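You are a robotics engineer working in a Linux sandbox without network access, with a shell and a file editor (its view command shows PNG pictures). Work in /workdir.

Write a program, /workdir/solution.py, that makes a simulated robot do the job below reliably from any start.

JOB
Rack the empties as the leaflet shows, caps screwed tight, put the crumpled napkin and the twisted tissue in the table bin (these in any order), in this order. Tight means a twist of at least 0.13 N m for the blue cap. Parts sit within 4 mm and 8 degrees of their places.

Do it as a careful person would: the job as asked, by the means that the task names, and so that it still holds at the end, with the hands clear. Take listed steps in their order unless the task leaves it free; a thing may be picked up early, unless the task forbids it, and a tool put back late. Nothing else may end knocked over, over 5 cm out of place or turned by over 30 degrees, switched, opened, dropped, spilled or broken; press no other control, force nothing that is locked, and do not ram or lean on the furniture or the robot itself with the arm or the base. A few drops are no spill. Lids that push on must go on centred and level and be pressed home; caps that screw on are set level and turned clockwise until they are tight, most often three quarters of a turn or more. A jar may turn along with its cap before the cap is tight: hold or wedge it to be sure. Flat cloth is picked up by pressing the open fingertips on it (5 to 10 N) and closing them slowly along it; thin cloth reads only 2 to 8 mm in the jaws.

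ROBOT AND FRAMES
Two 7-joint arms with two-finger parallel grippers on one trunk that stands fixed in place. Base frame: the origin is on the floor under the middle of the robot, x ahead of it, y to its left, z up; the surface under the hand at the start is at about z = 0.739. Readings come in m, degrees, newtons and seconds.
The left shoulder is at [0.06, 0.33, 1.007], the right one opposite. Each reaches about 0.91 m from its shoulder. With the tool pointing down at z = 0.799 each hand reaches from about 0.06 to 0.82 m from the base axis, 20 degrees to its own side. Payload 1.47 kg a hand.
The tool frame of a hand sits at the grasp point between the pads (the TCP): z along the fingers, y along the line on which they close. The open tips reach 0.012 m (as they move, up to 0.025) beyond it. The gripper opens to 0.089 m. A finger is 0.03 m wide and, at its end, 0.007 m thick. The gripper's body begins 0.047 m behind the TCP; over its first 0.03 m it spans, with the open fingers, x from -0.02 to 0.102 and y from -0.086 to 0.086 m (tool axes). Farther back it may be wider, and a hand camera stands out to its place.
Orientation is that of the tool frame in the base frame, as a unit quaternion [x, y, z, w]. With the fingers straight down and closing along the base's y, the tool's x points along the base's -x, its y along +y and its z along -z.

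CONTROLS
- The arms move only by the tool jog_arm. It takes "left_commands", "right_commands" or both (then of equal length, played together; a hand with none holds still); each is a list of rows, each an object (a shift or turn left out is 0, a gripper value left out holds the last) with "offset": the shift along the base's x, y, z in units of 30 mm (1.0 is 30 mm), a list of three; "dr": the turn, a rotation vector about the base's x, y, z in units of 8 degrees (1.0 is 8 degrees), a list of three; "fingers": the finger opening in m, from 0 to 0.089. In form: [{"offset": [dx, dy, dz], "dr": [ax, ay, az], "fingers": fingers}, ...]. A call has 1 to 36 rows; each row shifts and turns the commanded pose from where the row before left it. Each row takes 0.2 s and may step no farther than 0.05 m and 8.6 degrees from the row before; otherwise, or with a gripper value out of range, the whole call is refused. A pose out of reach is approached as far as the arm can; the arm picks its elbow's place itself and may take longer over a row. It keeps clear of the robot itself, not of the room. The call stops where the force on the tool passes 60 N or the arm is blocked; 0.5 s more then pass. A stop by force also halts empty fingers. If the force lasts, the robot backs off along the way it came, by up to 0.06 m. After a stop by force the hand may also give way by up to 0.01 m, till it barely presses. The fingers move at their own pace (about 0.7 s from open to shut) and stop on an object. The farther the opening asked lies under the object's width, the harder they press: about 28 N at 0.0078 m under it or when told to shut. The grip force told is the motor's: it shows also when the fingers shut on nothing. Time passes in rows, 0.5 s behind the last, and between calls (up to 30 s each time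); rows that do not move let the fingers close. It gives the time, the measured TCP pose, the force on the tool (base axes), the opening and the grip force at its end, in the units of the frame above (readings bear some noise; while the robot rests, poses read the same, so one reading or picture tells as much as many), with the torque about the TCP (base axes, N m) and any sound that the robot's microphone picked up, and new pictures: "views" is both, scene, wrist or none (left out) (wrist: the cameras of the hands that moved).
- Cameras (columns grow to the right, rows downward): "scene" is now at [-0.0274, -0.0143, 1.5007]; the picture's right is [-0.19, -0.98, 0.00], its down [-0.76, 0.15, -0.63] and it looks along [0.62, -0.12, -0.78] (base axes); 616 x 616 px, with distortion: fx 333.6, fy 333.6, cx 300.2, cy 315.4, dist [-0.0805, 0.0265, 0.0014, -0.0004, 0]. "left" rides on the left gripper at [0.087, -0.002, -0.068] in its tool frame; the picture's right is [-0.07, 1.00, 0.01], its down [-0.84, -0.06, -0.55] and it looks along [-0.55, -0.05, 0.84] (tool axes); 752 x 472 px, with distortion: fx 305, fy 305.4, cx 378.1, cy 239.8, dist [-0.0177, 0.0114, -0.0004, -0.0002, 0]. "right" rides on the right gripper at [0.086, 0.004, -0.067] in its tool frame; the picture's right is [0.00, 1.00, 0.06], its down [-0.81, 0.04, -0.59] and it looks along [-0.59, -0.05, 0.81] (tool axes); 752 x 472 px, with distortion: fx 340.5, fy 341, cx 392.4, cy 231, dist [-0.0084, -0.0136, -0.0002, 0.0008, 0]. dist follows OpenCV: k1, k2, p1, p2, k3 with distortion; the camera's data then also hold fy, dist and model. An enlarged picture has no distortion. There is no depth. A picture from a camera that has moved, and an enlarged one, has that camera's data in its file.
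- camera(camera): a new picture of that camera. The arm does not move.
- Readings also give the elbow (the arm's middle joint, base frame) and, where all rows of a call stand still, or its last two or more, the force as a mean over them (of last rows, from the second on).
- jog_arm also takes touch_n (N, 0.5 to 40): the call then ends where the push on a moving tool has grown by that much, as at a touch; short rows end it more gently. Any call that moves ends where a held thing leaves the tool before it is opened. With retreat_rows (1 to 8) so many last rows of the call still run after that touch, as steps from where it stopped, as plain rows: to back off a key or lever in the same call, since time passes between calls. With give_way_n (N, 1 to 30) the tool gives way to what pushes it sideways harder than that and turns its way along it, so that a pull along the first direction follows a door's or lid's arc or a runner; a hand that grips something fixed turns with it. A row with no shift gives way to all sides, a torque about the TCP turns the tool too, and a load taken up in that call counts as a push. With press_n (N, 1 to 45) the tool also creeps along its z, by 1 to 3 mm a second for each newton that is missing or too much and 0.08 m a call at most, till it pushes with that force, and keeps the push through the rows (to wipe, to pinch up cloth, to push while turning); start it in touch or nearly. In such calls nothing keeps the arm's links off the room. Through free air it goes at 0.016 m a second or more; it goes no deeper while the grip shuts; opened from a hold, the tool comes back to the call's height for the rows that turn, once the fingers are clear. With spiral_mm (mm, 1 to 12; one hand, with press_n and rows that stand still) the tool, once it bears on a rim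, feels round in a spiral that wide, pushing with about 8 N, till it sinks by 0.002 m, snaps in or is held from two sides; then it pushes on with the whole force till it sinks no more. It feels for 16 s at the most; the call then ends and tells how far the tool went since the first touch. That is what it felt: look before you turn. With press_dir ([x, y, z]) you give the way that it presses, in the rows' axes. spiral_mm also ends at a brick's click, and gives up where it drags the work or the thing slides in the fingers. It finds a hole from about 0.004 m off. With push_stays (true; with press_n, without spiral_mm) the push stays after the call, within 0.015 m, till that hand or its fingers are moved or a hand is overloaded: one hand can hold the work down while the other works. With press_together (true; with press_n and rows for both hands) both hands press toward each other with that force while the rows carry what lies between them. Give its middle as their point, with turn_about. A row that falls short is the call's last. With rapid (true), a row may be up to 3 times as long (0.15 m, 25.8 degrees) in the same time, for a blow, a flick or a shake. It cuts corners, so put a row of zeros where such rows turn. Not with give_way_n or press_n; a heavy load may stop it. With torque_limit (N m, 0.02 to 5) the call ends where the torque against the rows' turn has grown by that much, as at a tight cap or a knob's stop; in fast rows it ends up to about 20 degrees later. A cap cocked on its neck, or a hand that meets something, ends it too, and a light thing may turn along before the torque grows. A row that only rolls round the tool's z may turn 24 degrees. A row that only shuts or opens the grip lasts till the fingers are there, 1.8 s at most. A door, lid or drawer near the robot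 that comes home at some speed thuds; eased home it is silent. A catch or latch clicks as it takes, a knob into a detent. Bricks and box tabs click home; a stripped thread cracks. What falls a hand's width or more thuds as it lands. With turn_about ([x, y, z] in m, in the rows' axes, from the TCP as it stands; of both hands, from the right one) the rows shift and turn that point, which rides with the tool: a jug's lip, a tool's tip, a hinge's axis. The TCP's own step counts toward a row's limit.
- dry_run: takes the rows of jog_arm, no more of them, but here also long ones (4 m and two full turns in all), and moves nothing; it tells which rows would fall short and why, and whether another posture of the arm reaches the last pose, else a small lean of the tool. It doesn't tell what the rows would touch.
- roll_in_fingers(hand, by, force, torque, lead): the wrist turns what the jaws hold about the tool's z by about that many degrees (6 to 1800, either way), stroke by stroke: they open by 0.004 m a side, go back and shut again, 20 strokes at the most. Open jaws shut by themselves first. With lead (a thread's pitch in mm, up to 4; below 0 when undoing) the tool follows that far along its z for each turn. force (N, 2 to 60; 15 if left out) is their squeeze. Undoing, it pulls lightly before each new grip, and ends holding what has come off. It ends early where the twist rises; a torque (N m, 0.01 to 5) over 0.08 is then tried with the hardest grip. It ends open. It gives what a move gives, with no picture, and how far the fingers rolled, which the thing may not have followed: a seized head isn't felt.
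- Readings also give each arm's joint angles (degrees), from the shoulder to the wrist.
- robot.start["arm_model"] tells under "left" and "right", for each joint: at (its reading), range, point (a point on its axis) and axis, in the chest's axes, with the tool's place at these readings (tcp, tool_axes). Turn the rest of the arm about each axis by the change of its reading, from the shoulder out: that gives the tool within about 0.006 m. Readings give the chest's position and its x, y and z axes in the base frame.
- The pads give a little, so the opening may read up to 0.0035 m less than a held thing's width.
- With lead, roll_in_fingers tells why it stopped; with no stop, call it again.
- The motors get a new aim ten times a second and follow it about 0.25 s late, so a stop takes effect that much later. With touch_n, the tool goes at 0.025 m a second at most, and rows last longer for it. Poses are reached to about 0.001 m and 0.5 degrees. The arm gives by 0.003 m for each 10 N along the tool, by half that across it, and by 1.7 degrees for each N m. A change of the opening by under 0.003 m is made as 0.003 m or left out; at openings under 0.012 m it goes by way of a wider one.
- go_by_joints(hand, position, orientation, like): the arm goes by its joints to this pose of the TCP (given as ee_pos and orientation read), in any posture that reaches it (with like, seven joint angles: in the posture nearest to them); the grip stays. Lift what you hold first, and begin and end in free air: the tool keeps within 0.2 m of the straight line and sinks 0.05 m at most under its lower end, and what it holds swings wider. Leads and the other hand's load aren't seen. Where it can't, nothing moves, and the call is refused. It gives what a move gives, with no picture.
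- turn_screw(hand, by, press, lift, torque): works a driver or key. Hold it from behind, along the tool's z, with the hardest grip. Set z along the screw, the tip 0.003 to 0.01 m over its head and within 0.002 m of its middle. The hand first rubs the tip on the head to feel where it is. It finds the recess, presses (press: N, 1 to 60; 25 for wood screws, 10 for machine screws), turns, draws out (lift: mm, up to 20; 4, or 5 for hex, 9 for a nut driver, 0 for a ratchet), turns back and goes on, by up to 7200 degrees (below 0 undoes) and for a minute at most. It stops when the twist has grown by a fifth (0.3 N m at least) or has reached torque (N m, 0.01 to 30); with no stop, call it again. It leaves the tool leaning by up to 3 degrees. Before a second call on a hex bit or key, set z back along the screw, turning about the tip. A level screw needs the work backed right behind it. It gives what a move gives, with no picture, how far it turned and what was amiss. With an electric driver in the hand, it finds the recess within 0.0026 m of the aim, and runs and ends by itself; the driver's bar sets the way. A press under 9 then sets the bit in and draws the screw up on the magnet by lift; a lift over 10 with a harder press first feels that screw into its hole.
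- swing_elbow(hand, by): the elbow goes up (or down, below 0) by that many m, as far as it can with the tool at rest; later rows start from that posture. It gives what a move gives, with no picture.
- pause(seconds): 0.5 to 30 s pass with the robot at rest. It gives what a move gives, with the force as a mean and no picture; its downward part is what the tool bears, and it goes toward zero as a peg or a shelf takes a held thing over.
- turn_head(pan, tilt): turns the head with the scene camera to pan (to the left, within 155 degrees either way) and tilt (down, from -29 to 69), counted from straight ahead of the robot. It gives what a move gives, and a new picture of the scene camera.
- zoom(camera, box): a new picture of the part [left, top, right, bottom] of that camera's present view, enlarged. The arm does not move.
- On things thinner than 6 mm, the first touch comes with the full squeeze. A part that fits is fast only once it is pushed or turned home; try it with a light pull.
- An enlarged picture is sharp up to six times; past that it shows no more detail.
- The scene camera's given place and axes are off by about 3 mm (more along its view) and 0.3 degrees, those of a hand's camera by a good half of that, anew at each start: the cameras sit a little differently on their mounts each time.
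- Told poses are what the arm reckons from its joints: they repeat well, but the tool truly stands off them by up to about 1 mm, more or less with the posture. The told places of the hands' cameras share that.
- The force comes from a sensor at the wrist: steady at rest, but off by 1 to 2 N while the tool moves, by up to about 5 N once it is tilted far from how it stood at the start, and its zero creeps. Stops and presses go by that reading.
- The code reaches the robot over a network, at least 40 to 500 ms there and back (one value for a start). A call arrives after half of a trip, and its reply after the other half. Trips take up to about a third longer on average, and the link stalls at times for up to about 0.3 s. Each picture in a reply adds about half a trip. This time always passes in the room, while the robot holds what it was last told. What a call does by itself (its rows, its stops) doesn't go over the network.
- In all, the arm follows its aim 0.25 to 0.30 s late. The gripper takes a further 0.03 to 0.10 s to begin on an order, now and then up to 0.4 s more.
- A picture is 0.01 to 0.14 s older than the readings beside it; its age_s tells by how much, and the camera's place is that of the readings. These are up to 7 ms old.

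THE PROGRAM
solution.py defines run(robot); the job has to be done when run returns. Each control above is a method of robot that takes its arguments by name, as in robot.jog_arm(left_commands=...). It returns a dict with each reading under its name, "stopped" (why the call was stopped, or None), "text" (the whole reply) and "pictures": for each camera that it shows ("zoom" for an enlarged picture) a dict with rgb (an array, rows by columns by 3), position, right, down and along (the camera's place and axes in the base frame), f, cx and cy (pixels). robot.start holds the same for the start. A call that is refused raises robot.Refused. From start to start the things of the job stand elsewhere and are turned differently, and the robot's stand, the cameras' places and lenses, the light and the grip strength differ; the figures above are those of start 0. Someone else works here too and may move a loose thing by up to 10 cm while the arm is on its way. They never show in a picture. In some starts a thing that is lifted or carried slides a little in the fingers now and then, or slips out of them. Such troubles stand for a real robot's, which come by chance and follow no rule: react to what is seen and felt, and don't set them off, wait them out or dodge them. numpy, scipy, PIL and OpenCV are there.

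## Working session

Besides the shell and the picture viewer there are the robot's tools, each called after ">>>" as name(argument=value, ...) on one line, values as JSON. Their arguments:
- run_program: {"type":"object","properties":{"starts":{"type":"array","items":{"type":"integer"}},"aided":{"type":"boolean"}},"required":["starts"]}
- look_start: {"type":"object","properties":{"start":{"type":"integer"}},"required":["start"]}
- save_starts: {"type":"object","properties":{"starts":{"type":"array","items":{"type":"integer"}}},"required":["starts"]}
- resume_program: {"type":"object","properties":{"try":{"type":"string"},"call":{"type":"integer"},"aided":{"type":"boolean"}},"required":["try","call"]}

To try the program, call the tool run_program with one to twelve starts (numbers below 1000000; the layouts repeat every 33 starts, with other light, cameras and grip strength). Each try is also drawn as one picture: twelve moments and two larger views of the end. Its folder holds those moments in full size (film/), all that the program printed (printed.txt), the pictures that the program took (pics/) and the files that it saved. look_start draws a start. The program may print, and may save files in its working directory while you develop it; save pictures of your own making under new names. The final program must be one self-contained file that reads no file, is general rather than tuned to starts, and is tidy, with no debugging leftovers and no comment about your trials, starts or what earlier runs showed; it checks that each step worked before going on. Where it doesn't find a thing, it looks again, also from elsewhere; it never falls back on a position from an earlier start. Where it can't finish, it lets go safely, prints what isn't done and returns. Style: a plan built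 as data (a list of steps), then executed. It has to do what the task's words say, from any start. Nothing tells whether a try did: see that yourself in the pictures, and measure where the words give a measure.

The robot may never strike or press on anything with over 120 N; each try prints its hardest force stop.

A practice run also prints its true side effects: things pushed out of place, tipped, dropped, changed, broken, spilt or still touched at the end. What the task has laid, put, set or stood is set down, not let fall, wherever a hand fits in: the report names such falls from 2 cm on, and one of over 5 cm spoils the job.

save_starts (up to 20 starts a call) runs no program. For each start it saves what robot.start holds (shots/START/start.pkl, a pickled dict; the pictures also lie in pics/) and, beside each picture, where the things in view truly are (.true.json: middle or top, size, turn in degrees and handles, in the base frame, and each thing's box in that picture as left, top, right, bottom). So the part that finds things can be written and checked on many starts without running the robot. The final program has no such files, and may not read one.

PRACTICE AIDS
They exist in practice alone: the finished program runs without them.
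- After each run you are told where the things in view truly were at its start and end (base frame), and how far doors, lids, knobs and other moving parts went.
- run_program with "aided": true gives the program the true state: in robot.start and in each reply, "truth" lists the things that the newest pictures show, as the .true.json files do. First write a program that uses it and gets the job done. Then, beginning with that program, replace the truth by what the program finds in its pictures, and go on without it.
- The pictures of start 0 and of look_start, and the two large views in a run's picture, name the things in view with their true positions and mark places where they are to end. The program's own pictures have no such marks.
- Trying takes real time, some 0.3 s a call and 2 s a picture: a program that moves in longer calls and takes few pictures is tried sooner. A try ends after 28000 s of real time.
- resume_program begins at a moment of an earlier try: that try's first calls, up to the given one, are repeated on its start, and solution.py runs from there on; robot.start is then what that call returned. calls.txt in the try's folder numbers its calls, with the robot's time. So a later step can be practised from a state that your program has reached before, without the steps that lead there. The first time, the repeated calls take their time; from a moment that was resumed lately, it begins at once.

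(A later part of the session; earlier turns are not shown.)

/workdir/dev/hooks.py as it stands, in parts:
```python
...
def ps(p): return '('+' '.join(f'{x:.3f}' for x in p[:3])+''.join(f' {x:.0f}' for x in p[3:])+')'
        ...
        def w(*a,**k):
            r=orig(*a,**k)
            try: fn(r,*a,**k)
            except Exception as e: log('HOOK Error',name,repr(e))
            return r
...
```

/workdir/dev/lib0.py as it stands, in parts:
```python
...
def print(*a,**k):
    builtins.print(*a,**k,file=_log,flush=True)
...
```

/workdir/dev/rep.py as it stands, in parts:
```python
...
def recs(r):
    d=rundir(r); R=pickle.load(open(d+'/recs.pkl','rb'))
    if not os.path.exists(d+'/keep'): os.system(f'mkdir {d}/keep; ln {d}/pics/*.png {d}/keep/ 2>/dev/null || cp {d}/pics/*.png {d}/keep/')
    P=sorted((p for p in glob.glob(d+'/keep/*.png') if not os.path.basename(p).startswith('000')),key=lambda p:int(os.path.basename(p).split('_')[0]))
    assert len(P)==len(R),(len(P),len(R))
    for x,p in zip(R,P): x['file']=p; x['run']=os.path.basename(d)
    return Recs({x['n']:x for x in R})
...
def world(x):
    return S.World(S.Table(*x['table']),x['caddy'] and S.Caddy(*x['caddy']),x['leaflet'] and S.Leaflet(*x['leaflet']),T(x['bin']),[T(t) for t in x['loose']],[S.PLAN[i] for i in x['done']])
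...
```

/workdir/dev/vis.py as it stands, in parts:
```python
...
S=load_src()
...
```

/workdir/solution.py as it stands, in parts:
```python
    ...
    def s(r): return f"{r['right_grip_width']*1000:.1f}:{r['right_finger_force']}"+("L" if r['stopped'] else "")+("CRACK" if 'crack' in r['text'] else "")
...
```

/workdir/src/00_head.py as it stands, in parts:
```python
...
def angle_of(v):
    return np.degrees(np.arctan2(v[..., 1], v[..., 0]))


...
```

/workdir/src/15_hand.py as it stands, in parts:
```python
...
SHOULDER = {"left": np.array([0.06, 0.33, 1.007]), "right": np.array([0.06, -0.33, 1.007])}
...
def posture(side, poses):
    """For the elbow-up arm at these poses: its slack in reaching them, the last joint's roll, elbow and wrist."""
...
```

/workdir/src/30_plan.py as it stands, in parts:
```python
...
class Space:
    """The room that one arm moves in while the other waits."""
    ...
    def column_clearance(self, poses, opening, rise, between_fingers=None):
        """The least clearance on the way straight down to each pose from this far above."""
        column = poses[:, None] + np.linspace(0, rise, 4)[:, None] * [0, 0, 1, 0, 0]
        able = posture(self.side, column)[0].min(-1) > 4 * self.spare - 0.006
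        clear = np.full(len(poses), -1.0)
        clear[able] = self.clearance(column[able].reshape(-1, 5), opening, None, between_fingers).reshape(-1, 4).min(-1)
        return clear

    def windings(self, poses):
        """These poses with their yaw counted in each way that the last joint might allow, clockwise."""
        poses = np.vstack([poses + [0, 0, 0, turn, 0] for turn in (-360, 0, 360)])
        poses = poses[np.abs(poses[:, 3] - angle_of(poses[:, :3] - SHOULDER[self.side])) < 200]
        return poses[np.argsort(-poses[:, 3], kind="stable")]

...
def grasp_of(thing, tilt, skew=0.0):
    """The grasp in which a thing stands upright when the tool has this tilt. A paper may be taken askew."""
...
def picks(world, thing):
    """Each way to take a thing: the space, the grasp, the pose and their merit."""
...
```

```bash
cd /workdir; awk -F'[][]' '$2>=375 && $2<=482' runs/024_start44/log.txt | cut -c1-160; cat dev/rep.py
```

```text
[378]   near glass q=0.80 err[-0.4 -0.3 -0.8] tilt 0/0.0 moved [-1.2 -0.2]
[381]   near glass q=0.71 err[-0.5 -0.5 -0.8] tilt 0/0.0 moved [-0.1 -0.2]
[382]   grip 52.2 -> 54.5 18.2N
[383] >> rack glass (front left): stopped in row 2 (right hand): the held thing left the tool; the commanded pose is now the measured one
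[391]   !!NEW used tumbler (0.550 -0.357 0.766) 88 109
[398]   caddy q=0.98 (0.681 -0.032 0.739) -21.9 0.948
[398]   search glass (0.550 -0.357 0.765) lying 0.65
[398]   survey {'thorough': False} missing {} cup1 pap7 pap2 gla1 gla1
[398]   transfer right glass tilt -10.0 pick(0.631 -0.475 0.821 -50 -10) -> Stand(0.680 0.061 0.745)
[404]   near glass q=0.75 err[-0.5 0.5 -0.8] tilt 0/0.0 moved [-1.7 0.6]
[407]   near glass q=0.64 err[-0.9 0.8 -0.8] tilt 0/0.0 moved [-0.5 0.3]
[408]   grip 52.2 -> 53.5 17.9N
[410]   load glass q=0.55 err[-1.2 1.3 -0.9] tilt 0/0.3 dfoot [0.0 0.4 0.9]
[417]   load glass q=0.52 err[1.1 -0.2 -0.7] tilt 0/0.7 dfoot [0.2 -1.0 -0.3]
[417]   caddy q=0.81 err[0.1 -0.4 -0.7] yaw 0.1 s 0.948/0.952
[421]   down short 10.3
[424]   !!NEW used tumbler (0.679 0.061 0.788) 0 60
[424]   near glass q=0.55 err[0.3 0.1 -1.3] tilt 0/0.0 moved [-0.3 -0.1]
[424]   sits True model err[0.6 0.2 -1.3] tilt 0/0.0
[424] >> Done: rack glass (front left)
[424]   transfer None
[424] >> rack glass (front middle): no hand can bring it to its place
[438]   caddy q=0.98 (0.681 -0.032 0.739) -21.9 0.948
[438]   survey {'thorough': False} missing {} cup1 pap7 pap2 gla1
[438]   transfer None
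[438] >> rack glass (front middle): no hand can bring it to its place
[480]   caddy q=0.99 (0.681 -0.032 0.739) -21.9 0.948
[480]   survey {'thorough': True} missing {} cup0 pap6 pap3 gla1
[480]   transfer None
[480] >> rack glass (front middle): no hand can bring it to its place
from vis import *
import pickle,glob,os
from dataclasses import replace
from hooks import NAMES,mm,ps
def rundir(r): return sorted(glob.glob(f'/workdir/runs/{r}*'),key=len)[0]
class Recs(dict):
    def __missing__(s,n): return s[max(k for k in s if k<=n)]
import functools
@functools.lru_cache(None)
def recs(r):
    d=rundir(r); R=pickle.load(open(d+'/recs.pkl','rb'))
    if not os.path.exists(d+'/keep'): os.system(f'mkdir {d}/keep; ln {d}/pics/*.png {d}/keep/ 2>/dev/null || cp {d}/pics/*.png {d}/keep/')
    P=sorted((p for p in glob.glob(d+'/keep/*.png') if not os.path.basename(p).startswith('000')),key=lambda p:int(os.path.basename(p).split('_')[0]))
    assert len(P)==len(R),(len(P),len(R))
    for x,p in zip(R,P): x['file']=p; x['run']=os.path.basename(d)
    return Recs({x['n']:x for x in R})
T=lambda t:t and S.Thing(S.KINDS[t[0]],*t[1:])
def arms_of(x):
    link=type('L',(),{})(); link.readings=x['readings']
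    return {h:S.Arm(link,h) for h in S.SIDES}
def view(x,cam=None):
    p=dict(x['pic']); p['rgb']=cv2.imread(x['file'])[:,:,::-1]
    return S.View(cam or S.Camera(**x['camera']),p,[q for a in arms_of(x).values() for q in a.parts(x['cam'])])
def world(x):
    return S.World(S.Table(*x['table']),x['caddy'] and S.Caddy(*x['caddy']),x['leaflet'] and S.Leaflet(*x['leaflet']),T(x['bin']),[T(t) for t in x['loose']],[S.PLAN[i] for i in x['done']])
def true_thing(x,name,near,s=None):
    c=[t for t in x['truth'] or [] if t['name'] in NAMES[name] and 'centre' in t]
    t=min(c,key=lambda t:np.linalg.norm(np.array(t['centre'])-near),default=None)
    if not t or np.linalg.norm(np.array(t['centre'])-near)>.04: return None
    th=S.Thing(S.KINDS[name],np.zeros(3),S.UP,np.full(2,s or x['caddy'][2])); th.foot=np.array(t['centre'])-th.middle; th.t=t
    return th
def show(items,out='/workdir/out/a.png',cols=2,width=752):
    ims=[]
    for lab,im in items:
        im=cv2.resize(im,(width,int(im.shape[0]*width/im.shape[1])),interpolation=cv2.INTER_AREA if im.shape[1]>width else cv2.INTER_LINEAR); cv2.putText(im,str(lab),(3,14),0,.5,(0,255,255)); ims.append(im)
    H=max(i.shape[0] for i in ims); ims=[np.pad(i,((0,H-i.shape[0]),(0,0),(0,0))) for i in ims]; ims+=[ims[0]*0]*(-len(ims)%cols)
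    cv2.imwrite(out,np.vstack([np.hstack(ims[i:i+cols]) for i in range(0,len(ims),cols)]))
def crop(v,bodies,size=480,gam=.7,pad=25,dots=True):
    px=np.clip(np.vstack([v.project(b.skin()) for b in bodies]),0,v.size); c=(px.min(0)+px.max(0))/2; h=(px.max(0)-px.min(0)).max()/2+pad; k=size/2/h
    im=(255*(np.clip(np.exp(v.log)-6,0,255)/255)**gam).astype(np.uint8)[:,:,::-1].copy()
    im=cv2.warpAffine(im,np.array([[k,0,size/2-k*c[0]],[0,k,size/2-k*c[1]]]),(size,size),flags=cv2.INTER_CUBIC)
    for b,col in zip(bodies,((0,255,0),(255,0,255),(0,255,255))):
        if not dots: break
        if getattr(b,'kind',None) and not b.kind.rings: cv2.polylines(im,[cv2.convexHull(((v.project(b.skin())-c)*k+size/2).astype(np.int32))],True,col,1); continue
        p,n,sh,_=v.trace(b,0)
        for q in p[sh]: cv2.circle(im,tuple(np.round((q-c)*k+size/2).astype(int).tolist()),1,col,-1)
    return im
if __name__=='__main__':
    R=recs(sys.argv[1]); items=[]
    for n in sys.argv[2:]:
        x=R[int(n)]; v=view(x); w=world(x); a=arms_of(x)
        items.append((n,draw(v,w.bodies()+[S.carried(T(l),*a[h].frame) for h,l in x['loads'].items() if l])))
    show(items,cols=2 if len(items)<5 else 3,width=752 if len(items)<5 else 600)
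def survey_views(r,n):
    R=recs(r); ks=[k for k in R if k<=n][-8:]; xs=[R[k] for k in ks]; later=[x for k,x in R.items() if k>n]
    vs=[view(x) for x in xs]; return [v for v,x in zip(vs,xs) if x['zoom']]+[v for v,x in zip(vs,xs) if not x['zoom']][1:], world(xs[-1]), xs
```

```bash
cd /workdir/dev; cat > /tmp/d.py <<'E'
import sys; sys.path.insert(0,'/workdir/dev')
from rep import *
import time
R=recs('024_start44'); x=R[480]; w=world(x)
for t in w.loose: print(t.kind.name,ps(t.middle),np.round(t.axis,2))
g=[t for t in w.loose if t.kind.name=='glass'][0]
print('axis bearing',S.angle_of(g.axis),'from shoulder',S.angle_of(g.middle-S.SHOULDER['right']))
for tilt in (-75,-65,-55,-45,-33,45,57,65,75):
    gr=S.grasp_of(g,float(tilt)); sp=S.Space(w,'right',g,S.SPARE); P=sp.windings(gr.poses)
    print(tilt,[(ps(p),np.round(S.posture('right',p)[:2],3)) for p in P],sp.column_clearance(P,gr.opening,gr.rise,g))
print([(s.side,gr.tilt) for s,gr,p,m in S.picks(w,g)])
E
python3 /tmp/d.py; python3 rep.py 024_start44 392 397; cat ../src/15_hand.py
```

```text
cup (0.538 0.183 0.774) [0. 0. 1.]
paper (0.509 0.394 0.754) [ 0.77 -0.64  0.  ]
paper (0.536 0.272 0.754) [0.6 0.8 0. ]
glass (0.550 -0.357 0.765) [-1.   -0.01  0.04]
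axis bearing -179.32997290019154 from shoulder -3.1204374927191987
-75 [('(0.541 -0.357 0.772 1 15)', array([-0.009,  9.039]))] [-1.]
-65 [('(0.539 -0.357 0.771 1 25)', array([ -0.109, 172.872]))] [-1.]
-55 [('(0.538 -0.357 0.770 1 35)', array([  -0.109, -164.634]))] [-1.]
-45 [('(0.537 -0.357 0.769 1 45)', array([ -0.111, 174.579]))] [-1.]
-33 [('(0.536 -0.357 0.768 1 57)', array([ -0.114, 177.567]))] [-1.]
45 [('(0.537 -0.357 0.769 181 -45)', array([ -0.199, 354.579])), ('(0.537 -0.357 0.769 -179 -45)', array([-0.111, -5.421]))] [-1. -1.]
57 [('(0.538 -0.357 0.771 181 -33)', array([-0.112, 12.224])), ('(0.538 -0.357 0.771 -179 -33)', array([  -0.192, -347.776]))] [-1. -1.]
65 [('(0.539 -0.357 0.771 181 -25)', array([ -0.197, 352.872])), ('(0.539 -0.357 0.771 -179 -25)', array([-0.109, -7.128]))] [-1. -1.]
75 [('(0.541 -0.357 0.772 181 -15)', array([ -0.033, 189.039])), ('(0.541 -0.357 0.772 -179 -15)', array([  -0.015, -170.961]))] [-1. -1.]
[]
# ---------------------------------------------------------------------------------------------
# The shape and reach of the arms
# ---------------------------------------------------------------------------------------------

SHOULDER = {"left": np.array([0.06, 0.33, 1.007]), "right": np.array([0.06, -0.33, 1.007])}
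WIDE_OPEN = 0.088
FINGER_LINK = 0.055


def splay(opening):
    """The angle, in radians, of the links that carry the fingers."""
    return np.arcsin((opening / 2 - 0.0088) / FINGER_LINK)


def fingertip(opening):
    """How far the fingertips reach beyond the TCP."""
    return FINGER_LINK * np.cos(splay(opening)) - 0.0293


def hand_parts(opening):
    """Convex parts of a hand in its tool frame, each a stack of sections (z, x from, x to, y from, y to)."""
    tip, pad, knee = fingertip(opening), opening / 2, splay(opening) + 0.47
    knee_y, knee_z = FINGER_LINK * np.sin(knee) + 0.036, FINGER_LINK * np.cos(knee) - 0.089
    finger = [
        [(tip, -.016, .016, pad, pad + .007), (tip - .015, -.016, .016, pad, pad + .014),
         (tip - .055, -.016, .016, pad, pad + .020)],
        [(tip - .042, -.010, .010, pad + .005, pad + .020), (knee_z, -.010, .010, pad, knee_y),
         (-.095, -.010, .010, .020, .052)],
    ]
    body = [
        [(-.047, -.023, .023, -.030, .030), (-.075, -.026, .026, -.052, .052), (-.140, -.037, .037, -.052, .052)],
        [(-.062, .070, .113, -.020, .020), (-.110, .070, .113, -.020, .020), (-.140, .030, .050, -.020, .020)],
        [(-.092, -.058, -.030, -.020, .020), (-.126, -.058, -.030, -.020, .020)],
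        [(-.140, -.042, .042, -.042, .042), (-.300, -.045, .045, -.045, .045)],
    ]
    mirrored = [[(z, x0, x1, -y1, -y0) for z, x0, x1, y0, y1 in part] for part in finger]
    return [np.array(part) for part in (finger[0], mirrored[0], finger[1], mirrored[1], *body)]


def corners_of(part):
    return np.array([(x, y, z) for z, x0, x1, y0, y1 in part for x in (x0, x1) for y in (y0, y1)])


def surface_of(part):
    """Points all over a part, the closer together the nearer it is to the fingertips."""
    step = 0.011 if part[0, 0] > -0.1 else 0.03

    def spread(a, b):
        return np.linspace(a, b, int(abs(b - a) / step) + 2)

    levels = np.unique(np.concatenate([spread(a, b) for a, b in zip(part[:, 0], part[1:, 0])]))
    points = []
    for z in levels:
        x0, x1, y0, y1 = (np.interp(-z, -part[:, 0], side) for side in part.T[1:])
        points += [(x, y, z) for x in spread(x0, x1) for y in spread(y0, y1)
                   if z == levels[-1] or x in (x0, x1) or y in (y0, y1)]
    return np.array(points)


@lru_cache(maxsize=None)
def hand_points(millimetres):
    """Points on the two fingers, and on the rest of the hand, at this opening."""
    clouds = [surface_of(part) for part in hand_parts(millimetres / 1000)]
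    return np.vstack(clouds[:2]), np.vstack(clouds[2:])


def to_base(poses, points):
    """Points of the tool frame in the base frame, for one pose or many."""
    return poses[..., None, :3] + points @ np.swapaxes(tool_axes(poses[..., 3], poses[..., 4]), -1, -2)


def posture(side, poses):
    """For the elbow-up arm at these poses: its slack in reaching them, the last joint's roll, elbow and wrist."""
    upper, lower = 0.2977, 0.3512
    axes = tool_axes(poses[..., 3], poses[..., 4])
    along, target = axes[..., 2], poses[..., :3] - SHOULDER[side]
    forearm = ahead = unit(target * [1, 1, 0])
    for _ in range(8):
        offset = unit(forearm - along * dot(forearm, along)[..., None])
        wrist = target - 0.247 * along - 0.076 * offset
        span = np.linalg.norm(wrist, axis=-1, keepdims=True)
        reach, out = np.clip(span, 0.1, upper + lower - 1e-4), unit(wrist * [1, 1, 0])
        bend = np.arccos((lower ** 2 + reach ** 2 - upper ** 2) / (2 * lower * reach))
        slope = np.arccos(wrist[..., 2:] / span) + bend
        forearm = out * np.sin(slope + 0.2225) + UP * np.cos(slope + 0.2225)
    guess = poses[..., 3] - angle_of(target)
    roll = np.degrees(np.arctan2(dot(np.cross(axes[..., 0], offset), along), dot(offset, axes[..., 0])))
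    roll = guess + wrap(roll - guess)
    slack = np.min([0.632 - span[..., 0], span[..., 0] - 0.27, dot(wrist, ahead) - 0.04,
                    (156 - np.abs(roll)) / 1000, (60 - np.abs(roll - guess)) / 1000,
                    (0.97 - dot(forearm, along)) / 2], axis=0)
    wrist = wrist + SHOULDER[side]
    return slack, roll, wrist - lower * (out * np.sin(slope) + UP * np.cos(slope)), wrist
```

View /workdir/out/a.png

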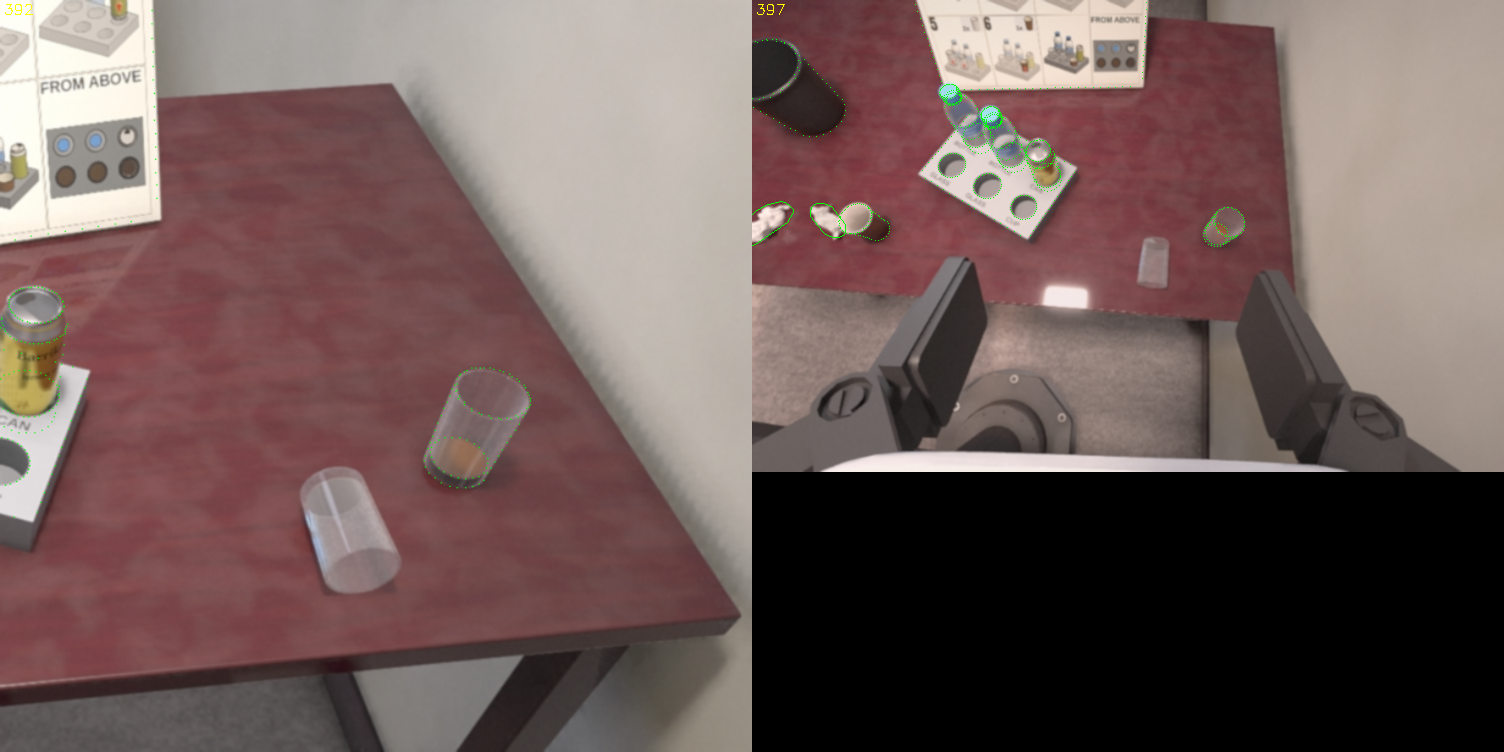

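```bash
cd /workdir; cat runs/024*/moves.txt runs/022*/moves.txt | grep -oE ' w 0.08[5-9][0-9]* [0-9.]+ q' | awk '{print $3}' | sort | uniq -c; cat dev/ed.py; sed -n 140,330p src/10_world.py
```

```text
    513 0.0
    605 0.1
     69 0.2
      2 0.3
      1 0.7
def sub(path, old, new):
    path='/workdir/'+path; s=open(path).read(); assert s.count(old)==1,(path,s.count(old),old[:70]); open(path,'w').write(s.replace(old,new))
def span(path, start, end, new):
    path='/workdir/'+path; s=open(path).read(); assert s.count(start)==1,(path,s.count(start),start[:70]); a=s.index(start); b=s.index(end,a+1) if end else len(s); open(path,'w').write(s[:a]+new+s[b:])
        """
        foot, axis = self.foot[..., None, :], self.axis[..., None, :]
        if self.kind.name == "cap":     # its outline is the same from both ends
            away = dot(eye - foot, axis)[..., None] < self.height / 2
            foot, axis = foot + away * self.height * axis, np.where(away, -axis, axis)
        rise = dot(eye - foot, axis)
        out = eye - foot - rise[..., None] * axis
        span, out = np.linalg.norm(out, axis=-1), unit(out)
        rings = np.repeat([(*ring, *contrast) for *ring, contrast in self.kind.rings], 24, axis=0)
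        sides = np.repeat([(height, *contrast) for low, high, contrast in self.kind.sides
                           for height in np.linspace(low, high, 5)], 2, axis=0)
        height = np.concatenate([rings[:, 0], sides[:, 0]]) * self.scale[0]
        radius = np.concatenate([rings[:, 1] * self.scale[1], self.radius(height[len(rings):])])
        slope = (self.radius(height + 0.001) - self.radius(height - 0.001)) / 0.002
        index = np.arange(len(height))
        ring, hand = index < len(rings), (-1) ** index
        grazing = (radius + slope * (rise - height)) / np.maximum(span, 1e-6)
        turn = np.where(ring, (index + 0.38 * (index // 24)) * np.pi / 12, np.arccos(np.clip(grazing, -1, 1)) * hand)
        spoke = np.cos(turn)[..., None] * out + np.sin(turn)[..., None] * np.cross(axis, out)
        direction = np.where(ring[:, None], np.cross(axis, spoke), hand[:, None] * (axis + slope[:, None] * spoke))
        front, beyond = np.cos(turn) >= grazing, (rise - height) * np.sign(height - self.height / 2)
        shows = front, ~front, True, front | (beyond > 0), span < 0.6 * beyond
        facing = np.where(ring, np.choose(np.resize(rings[:, 2], len(ring)).astype(int), shows), np.abs(grazing) < 0.9)
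        return (foot + height[:, None] * axis + radius[:, None] * spoke, direction,
                np.vstack([rings[:, 3:], sides[:, 1:]]), facing)


def carried(load, place, axes):
    """A load, which is a thing given in the tool frame, in the base frame."""
    return replace(load, foot=place + load.foot @ axes.T, axis=load.axis @ axes.T)


def as_load(thing, place, axes):
    return replace(thing, foot=(thing.foot - place) @ axes, axis=thing.axis @ axes)


def outside(*beyond):
    """The distance from a body, given how far points lie beyond each pair of its faces."""
    beyond = np.array(np.broadcast_arrays(*beyond))
    return np.linalg.norm(np.maximum(beyond, 0), axis=0) + np.minimum(beyond.max(0), 0)


def border(corners, count):
    """Points along the sides of a polygon, and the sides' directions."""
    corners = np.asarray(corners, float)
    sides = np.roll(corners, -1, axis=0) - corners
    points = corners[:, None] + np.linspace(0.06, 0.94, count)[:, None] * sides[:, None]
    return points.reshape(-1, 3), np.repeat(unit(sides), count, axis=0)


@dataclass(eq=False)
class Fixture:
    """Something that stands on the table and faces the robot. Its own axes run right, back and up."""
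    place: np.ndarray
    yaw: float              # the bearing of its back
    scale: float = 1.0

    def point(self, local):
        """Base coordinates of its own; the place and the yaw may hold many poses at once."""
        right, back, up = np.moveaxis(np.asarray(local, float) * self.scale, -1, 0)[..., None]
        place, yaw = self.place, np.asarray(self.yaw)
        if yaw.ndim:
            place, yaw = place[:, None], yaw[:, None]
        return place + right * bearing(yaw - 90) + back * bearing(yaw) + up * UP

    def local(self, points):
        return [(points - self.place) @ axis for axis in (bearing(self.yaw - 90), bearing(self.yaw), UP)]

    def outline(self, eye):
        """Its edges, run so that the brighter side lies on their left."""
        points, directions = self.edges()
        start = self.point(points)
        return start, self.point(points + directions) - start, np.array([BRIGHTER]), True


class Caddy(Fixture):
    HALF = np.array([0.135, 0.090])
    TOP, FLOOR = 0.040, 0.006
    HOLES = {"back left": (-.09, .045, .0293), "back middle": (0, .045, .0293), "back right": (.09, .045, .0278),
             "front left": (-.09, -.038, .0280), "front middle": (0, -.038, .0280), "front right": (.09, -.038, .0260)}

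    def hole(self, name):
        """The middle of a hole's floor."""
        return self.point([*self.HOLES[name][:2], self.FLOOR])

    def face(self, margin=0.0):
        return [(*(self.HALF + margin) * corner, self.TOP) for corner in ((-1, -1), (1, -1), (1, 1), (-1, 1))]

    def edges(self):
        turn = np.arange(0.0, 360.0, 10.0)
        rims = [([u, v, self.TOP] + r * bearing(turn), bearing(turn - 90)) for u, v, r in self.HOLES.values()]
        return [np.vstack(part) for part in zip(border(self.face(), 16), *rims)]

    def patches(self):
        """Points that look pale, and points that do not."""
        webs = [(u, v, self.TOP) for u in (-.045, .045) for v in (-.04, 0, .04)]
        holes = np.array([(u, v + 0.012, self.TOP) for u, v, _ in self.HOLES.values()])
        return np.vstack([webs, border(self.face(-0.012), 3)[0]]), np.vstack([holes, border(self.face(0.015), 4)[0]])

    def skin(self):
        top = np.array(self.face())
        return self.point(np.vstack([top, top * [1, 1, 0]]))

    def distance(self, points):
        right, back, up = self.local(points)
        half = self.HALF * self.scale
        return outside(np.abs(right) - half[0], np.abs(back) - half[1], up - self.TOP * self.scale)


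class Leaflet(Fixture):
    """A board that leans back. Its place is the middle of its lower edge."""
    HALF, RIDGE, TOP, DEPTH = 0.210, 0.142, 0.268, 0.195

    def face(self, margin=0.0):
        half, low, high = self.HALF + margin, -margin / self.TOP, 1 + margin / self.TOP
        return [(u, self.RIDGE * k, self.TOP * k) for u, k in ((-half, low), (half, low), (half, high), (-half, high))]

    def edges(self):
        return border(self.face(), 24)

    def patches(self):
        return border(self.face(-0.02), 5)[0], border(self.face(0.02), 5)[0]

    def skin(self):
        return self.point([*self.face(), (-self.HALF, self.DEPTH, 0), (self.HALF, self.DEPTH, 0)])

    def distance(self, points):
        right, back, up = (v / self.scale for v in self.local(points))
        before = (up * self.RIDGE - back * self.TOP) / np.hypot(self.TOP, self.RIDGE)
        return outside(np.abs(right) - self.HALF, np.max([before, up - self.TOP, back - self.DEPTH], axis=0)) * self.scale


@dataclass
class Table:
    WIDTH = 1.29
    centre: np.ndarray
    yaw: float
    half: np.ndarray

    def point(self, deep, wide):
        """The point of the top at these fractions (-1 to 1) away from the robot and to the left."""
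        deep, wide = np.broadcast_arrays(np.asarray(deep, float), np.asarray(wide, float))
        return (self.centre + deep[..., None] * self.half[0] * bearing(self.yaw)
                + wide[..., None] * self.half[1] * bearing(self.yaw + 90))

    def grid(self, step):
        deep, wide = (np.arange(-1, 1, step / half) for half in self.half)
        return self.point(deep[:, None], wide[None, :])

    def distance(self, points):
        """How far points lie from the wall that stands at the table's right end."""
        return (points - self.centre) @ bearing(self.yaw + 90) + self.half[1]


@dataclass
class World:
    """What is known of the table and all that is on it."""
    table: Table
    caddy: Caddy = None
    leaflet: Leaflet = None
    bin: Thing = None
    loose: list = field(default_factory=list)
    done: list = field(default_factory=list)        # steps of the plan
    setbacks: int = 0                               # in the present step

    @property
    def level(self):
        return self.table.centre[2]

    def racked(self, step):
        """The thing of a step as it sits when the step is done."""
        thing = Thing(KINDS[step.thing], self.caddy.hole(step.hole), UP, np.full(2, self.caddy.scale))
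        if step.thing == "cap":
            thing.foot = thing.at((KINDS["bottle"].profile[-1][0] - CAP_SEATED) * self.caddy.scale)
        return thing

    def in_caddy(self):
        return [self.racked(step) for step in self.done if step.hole]

    def bodies(self):
        return [body for body in (self.caddy, self.leaflet, self.bin, *self.loose, *self.in_caddy()) if body]

    def missing(self):
        """How many things of each name the open steps need that are not known to lie on the table."""
        needed = Counter(step.thing for step in PLAN if step.thing and step not in self.done)
        return needed - Counter(thing.kind.name for thing in self.loose)
```

```bash
cd /workdir; cat src/25_find.py src/27_stock.py
```

```text
# ---------------------------------------------------------------------------------------------
# Finding things in pictures
# ---------------------------------------------------------------------------------------------

FINE = (0.004, 0.002, 0.001)        # how far an edge is sought in the rounds of a fit


def best_run(values):
    """Start, end and sum of the stretch with the largest sum."""
    total = np.concatenate([[0.0], np.cumsum(values)])
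    end = int(np.argmax(total - np.minimum.accumulate(total)))
    start = int(np.argmin(total[:end + 1]))
    return start, end, total[end] - total[start]


def wood_tint(view, points):
    """The table's tint, from points of which many lie on it."""
    cells, shown = view.cells(view.project(points))
    tints = view.tint[cells][shown]
    wood = np.median(tints[tints[:, 0] > np.median(tints[:, 0])], axis=0)
    return np.median(tints[np.abs(tints - wood).max(-1) < 0.15], axis=0)


def find_table(view, z):
    """The rectangle on level z that the table's colour fills best."""
    ahead = angle_of(view.axes[2])
    steps = np.arange(-1.0, 1.0, 0.01)
    middle = 0.7 * bearing(ahead) + z * UP

    def plan(yaw):
        return middle + steps[:, None, None] * bearing(yaw) + steps[None, :, None] * bearing(yaw + 90)

    wood = wood_tint(view, plan(ahead)[75:110, 60:140])
    gain = (np.abs(view.tint - wood).max(axis=-1) < 0.3 * wood[0]) - 0.3
    best = None
    for yaw in ahead + np.arange(-40.0, 40.0, 0.5):
        where, shown = view.cells(view.project(plan(yaw)))
        cells = gain[where] * shown
        rows = (75, 120)
        for _ in range(3):
            *cols, _ = best_run(cells[rows[0]:rows[1]].sum(0))
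            *rows, total = best_run(cells[:, cols[0]:cols[1]].sum(1))
        if best is None or total > best[0]:
            best = total, yaw, (np.array([rows, cols]) - 100.5) * 0.01
    _, yaw, ends = best
    ends[1, 0] = max(ends[1, 0], ends[1, 1] - Table.WIDTH)
    centre = middle + ends[0].mean() * bearing(yaw) + ends[1].mean() * bearing(yaw + 90)
    return Table(centre, yaw, (ends[:, 1] - ends[:, 0]) / 2)


def find_fixture(views, shape, places, yaws, scales):
    """The pale fixture that best matches the pictures, fitted to their edges, and how well it does."""
    pale, rest = shape(np.zeros(3), 0.0).patches()
    inside = shape(np.zeros(3), np.median(yaws)).point(pale.mean(0))
    places = places[np.argsort(-colour_share(views, "pale", places[:, None] + inside))[:1500]]
    found = []
    for scale in scales:
        poses = shape(np.repeat(places, len(yaws), axis=0), np.tile(yaws, len(places)), scale)
        best = np.argmax(colour_share(views, "pale", poses.point(pale))
                         - colour_share(views, "pale", poses.point(rest)))
        fit = snap(lambda f: shape(f[:3], *f[3:]), [*poses.place[best], poses.yaw[best], scale],
                   [0.02, 0.02, 0.005, 5, 0.04], views, (0.025, 0.015, 0.008, 0.004))
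        found.append((edge_share(views, fit, 0.004)[0], fit))
    return max(found, key=lambda pair: pair[0])[::-1]


def align_cameras(views, caddy, doubt, reaches):
    """Fit the caddy and the cameras' mounts together, and return the caddy."""
    cameras = list({id(view.camera): view.camera for view in views}.values())

    def build(figures):
        for camera, mount in zip(cameras, figures[5:].reshape(-1, 6)):
            camera.mount = mount
        return Caddy(figures[:3], *figures[3:5])

    return snap(build, np.concatenate([caddy.place, [caddy.yaw, caddy.scale], *(c.mount for c in cameras)]),
                np.concatenate([doubt, *(c.doubt for c in cameras)]), views, reaches)


def disc(radius):
    """The middle of a level disc, and six points round it."""
    return np.vstack([np.zeros(3), radius * bearing(np.arange(0.0, 360.0, 60.0))])


def likeness(views, thing):
    """How well the colours of a thing, in one pose or many, agree with the pictures."""
    def share(height, points, colour):
        return colour_share(views, colour, thing.at(height * thing.scale[0])[..., None, :] + points)

    shares = [share(height, disc(radius), colour) for height, radius, colour in thing.kind.patches]
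    height, _, colour = thing.kind.patches[0]
    around = share(height, disc(thing.profile[1].max() + 0.012)[1:], colour)
    return np.maximum(shares[0] - 0.6 * around, 0) * np.mean(np.add(shares, 0.3), axis=0)


def shifted(thing, figures):
    """A thing moved by x and y and turned on the table, by one set of these figures or many."""
    axis = Rotation.from_rotvec(figures[..., 2:3] * UP, degrees=True).apply(thing.axis)
    return replace(thing, foot=thing.middle + figures[..., :3] * [1, 1, 0] - axis * thing.height / 2, axis=axis)


def refit(views, thing, reaches, growth=1e-6):
    """The thing moved along the table, turned if it lies and grown if it may, till it meets the pictures' edges."""
    return snap(lambda figures: replace(shifted(thing, figures), scale=thing.scale + figures[3:]),
                np.zeros(5), [0.01, 0.01, 6.0, growth, growth], views, reaches)


def find_near(views, thing, spread):
    """A thing where its edges are best seen within this spread of where it was, and how well they are."""
    steps = np.arange(-spread, spread + 0.001, 0.002)
    turns = range(-90, 90, 10) if thing.kind.name == "cap" else (-4, 0, 4)
    moves = np.array(list(product(steps, steps, turns if thing.toppled else [0])))
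    best = moves[plainest(views, shifted(thing, moves), 0.001)]
    thing = refit(views, shifted(thing, best), FINE[1:])
    return thing, edge_share(views, thing, 0.0005)[0]


def find_thing(views, kind, scale, places, lying=False):
    """The pose at one of these places of the table in which a thing best matches the pictures, and how well."""
    thing = Thing(kind, places, UP, scale)
    first, radius, colour = kind.patches[0]
    rise = kind.rest[0] * scale[1] if lying else first * scale[0]
    share = colour_share(views, colour, places[:, None] + rise * UP + disc(radius / 2)[[0, 1, 3, 5]])
    places = places[np.argsort(-share)[:250 if lying else 4000]]
    if lying:
        thing = thing.laid_down(np.repeat(places, 72, axis=0), np.tile(np.arange(0.0, 360.0, 5.0), len(places)))
    else:
        thing.foot, thing.axis = places, np.tile(UP, (len(places), 1))
    colours = likeness(views, thing)
    keep = np.argsort(-colours)[:1200 if lying else 600]
    thing.foot, thing.axis = thing.foot[keep], thing.axis[keep]
    slack, growth = (0.006, 0.05) if kind.name == "bin" else (0.003, 1e-6)
    best = np.argmax(np.sqrt(colours[keep]) * edge_share(views, thing, slack)[0])
    thing.foot, thing.axis = thing.foot[best], thing.axis[best]
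    thing = refit(views, thing, (2 * slack, slack, 0.002), growth)
    if lying:
        ways_round = [find_near(views, shifted(thing, np.array([0.0, 0.0, turn])), 0.02)[0] for turn in (0, 180)]
        thing = max(thing, *ways_round, key=partial(match, views))
    return thing, match(views, thing)


def match(views, thing):
    return float(np.sqrt(likeness(views, thing)) * edge_share(views, thing, 0.0015)[0])


def find_paper(views, plan, step):
    """The largest lump on this grid of table points that could be a wad of paper, or None."""
    white = colour_share(views, "crumpled", plan[..., None, :] + 0.012 * UP) > 0.55
    lumps, count = ndimage.label(ndimage.binary_opening(white), np.ones((3, 3)))
    rim = np.ones_like(white)
    rim[1:-1, 1:-1] = False
    paper, largest = None, 0.0004
    for label in set(range(1, count + 1)) - set(lumps[rim]):
        spots = plan[lumps == label]
        area = len(spots) * step ** 2
        axis = np.linalg.svd(spots - spots.mean(0), full_matrices=False)[2][0]
        frame = np.array([axis, np.cross(UP, axis)])
        low, high = np.percentile((spots - spots.mean(0)) @ frame.T, [1, 99], axis=0)
        length, width = high - low + step
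        if largest < area < 0.004 and length < 0.13 and width < 0.065:
            foot = spots.mean(0) + (low[0] - step / 2) * axis + PAPER_MIDDLE * UP
            paper, largest = Thing(KINDS["paper"], foot, axis, np.array([length, np.clip(width / 2, .014, .022)])), area
    return paper


def find_close(view, thing, spread, lenience=0.0):
    """A thing as one picture from close by shows it, within this spread of where it should be; or None."""
    if thing.kind.name == "paper":
        spine = thing.at(np.linspace(0.3, 0.7, 9)[:, None] * thing.height)
        return thing if colour_share([view], "other", spine) + 3 * lenience > 0.5 else None
    found, share = find_near([view], thing, spread)
    return found if share + lenience > (0.35 if thing.toppled else 0.48) else None


def is_mouth_up(view, cap):
    """Whether a cap shows a bright rim round a darker inside."""
    spokes = cap.radius(0) * bearing(ALL_ROUND)
    rim, inside = (view.log[..., 1][view.cells(view.project(cap.at(cap.height) + np.multiply.outer(parts, spokes)))[0]]
                   for parts in ((0.85, 0.93), (0.6, 0.7)))
    return np.percentile(rim.max(0) - inside.mean(0), 30) > 0.10


def follow_caddy(views, caddy, reaches):
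    """The caddy moved along the table till it meets the pictures' edges, and how well the part that is seen does."""
    caddy = snap(lambda f: Caddy(caddy.place + [f[0], f[1], 0], caddy.yaw + f[2], caddy.scale),
                 np.zeros(3), [0.01, 0.01, 3.0], views, reaches)
    share, seen = edge_share(views, caddy, 0.0015)
    return caddy, share + 0.05 / (seen + 0.1)


def find_load(view, load, place, axes):
    """A load as it has swung, and perhaps slid, between the pads."""
    ways = np.array([np.cross([0, 1, 0], UP @ axes), [0, 1, 0], -UP @ axes])     # out, across and down
    pads = np.array([0, 0, 0.012])

    def build(figures):
        turn = Rotation.from_rotvec(figures[..., 3:] @ ways[:2], degrees=True)
        foot = pads + turn.apply(load.foot - pads) + figures[..., :3] @ ways
        return carried(replace(load, foot=foot, axis=turn.apply(load.axis)), place, axes)

    slides = np.array(list(product(range(-8, 9, 2), [0], range(-36, 40, 3), [0], range(-15, 16, 3)))) / [1e3, 1, 1e3, 1, 1]
    slides = slides[slides[:, 2] < -(load.at(load.height) - 2 * pads) @ ways[2]]
    stayed = snap(build, np.zeros(5), [0.0004, 0.0003, 0.001, 1.0, 1.0], [view], FINE)
    slid = snap(build, slides[plainest([view], build(slides), 0.001)], [0.002, 0.0003, 0.002, 2.0, 2.0], [view], FINE)
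    gain = edge_share([view], slid, 0.0007)[0] - edge_share([view], stayed, 0.0007)[0]
    return as_load(slid if gain > 0.12 else stayed, place, axes)


# ---------------------------------------------------------------------------------------------
# Taking stock of the table
# ---------------------------------------------------------------------------------------------

def locate_fixtures(world, wholes, views):
    """Bring caddy and leaflet up to date. The first sight of them also teaches each camera's colours."""
    table, share = world.table, 0.0
    for view in wholes:
        view.camera.wood = wood_tint(view, table.grid(0.02))
    if world.caddy:
        for view in views:
            view.cover([body for body in world.bodies() if isinstance(body, Thing)])
        caddy, share = follow_caddy(views, world.caddy, (0.008, *FINE))
    if share < 0.6:
        for view in views:
            view.cover([])
        caddy, _ = find_fixture(wholes, Caddy, table.grid(0.01).reshape(-1, 3), table.yaw + np.arange(-75, 76, 7.5), [1])
        if world.caddy:
            caddy = Caddy(np.array([*caddy.place[:2], world.level]), caddy.yaw, world.caddy.scale)
        else:
            caddy = align_cameras(views, caddy, [0.02, 0.02, 0.01, 8, 0.06], (0.012, 0.006, 0.003, 0.002))
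        caddy, share = follow_caddy(views, caddy, (0.008, *FINE))
    if share < 0.35:
        raise Setback("the caddy is not to be seen")
    world.caddy, table.centre[2] = caddy, caddy.place[2]
    if world.leaflet is None:
        for view in wholes:
            cells, _ = view.cells(view.project(caddy.point(caddy.patches()[0])))
            view.camera.white = np.median(view.tint[cells], axis=0)
        for view in wholes + views:
            view.colours = None
            view.cover([caddy])
        world.leaflet, _ = find_fixture(wholes, Leaflet, table.grid(0.015).reshape(-1, 3),
                                        table.yaw + np.arange(-30, 31, 5), [0.94, 1.0, 1.06])


def search(views, world, name):
    """The best match for a thing anywhere in reach that no known body accounts for, or None."""
    for view in views:
        view.cover(world.bodies())
    if name == "paper":
        return find_paper(views, world.table.grid(0.003)[4:-4, 4:-4], 0.003)
    places = world.table.grid(0.004)[3:-3, 3:-3].reshape(-1, 3)
    reach = np.min([np.linalg.norm((places - shoulder)[:, :2], axis=1) for shoulder in SHOULDER.values()], axis=0)
    places = places[(reach < 0.96) & (world.caddy.distance(places) > 0)]
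    kind, scale = KINDS[name], np.full(2, 1.0 if name == "bin" else world.caddy.scale)
    found = [find_thing(views, kind, scale, places)]
    if name != "bin" and (name == "bottle" or found[0][1] < 0.5 or world.done):
        found.append(find_thing(views, kind, scale, places, lying=True))
    thing, share = max(found, key=lambda pair: pair[1] + 0.08 * pair[0].upright)
    return thing if share > kind.likely else None


def follow(views, world, thing):
    """A known thing where it is now, or None if it is gone. What can't be seen is taken to have stayed."""
    spot, others = np.array([*thing.middle[:2], world.level]), [body for body in world.bodies() if body is not thing]
    if thing.kind.name == "paper":
        for view in views:
            view.cover(others)
        steps = np.arange(-0.07, 0.07, 0.002)[:, None]
        found = find_paper(views, spot + steps[:, None] * [1, 0, 0] + steps * [0, 1, 0], 0.002)
    else:
        for view in views:
            view.cover_before(thing, others)
        resting = thing.laid_down(spot, angle_of(thing.axis)) if thing.toppled else thing.set_down(spot)
        found, share = find_near(views, resting, 0.008)
        if thing is world.bin and not world.done:
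            found = refit(views, found, FINE, 0.05)
        found = found if share > 0.5 and match(views, found) > thing.kind.likely else None
    seen = sum(view.cells(view.project(thing.skin()))[1].mean() for view in views)
    return found or (thing if seen < 0.7 else None)


def take_stock(world, views):
    """Bring the bin and the loose things up to date, the plainest to see first."""
    world.bin = world.bin and follow(views, world, world.bin)
    world.loose = list(filter(None, [follow(views, world, thing) for thing in world.loose]))
    world.bin = world.bin or search(views, world, "bin")
    for name in ("cup", "can", "bottle", "paper", "cap", "glass"):
        while world.missing()[name] and (thing := search(views, world, name)):
            world.loose.append(thing)
```

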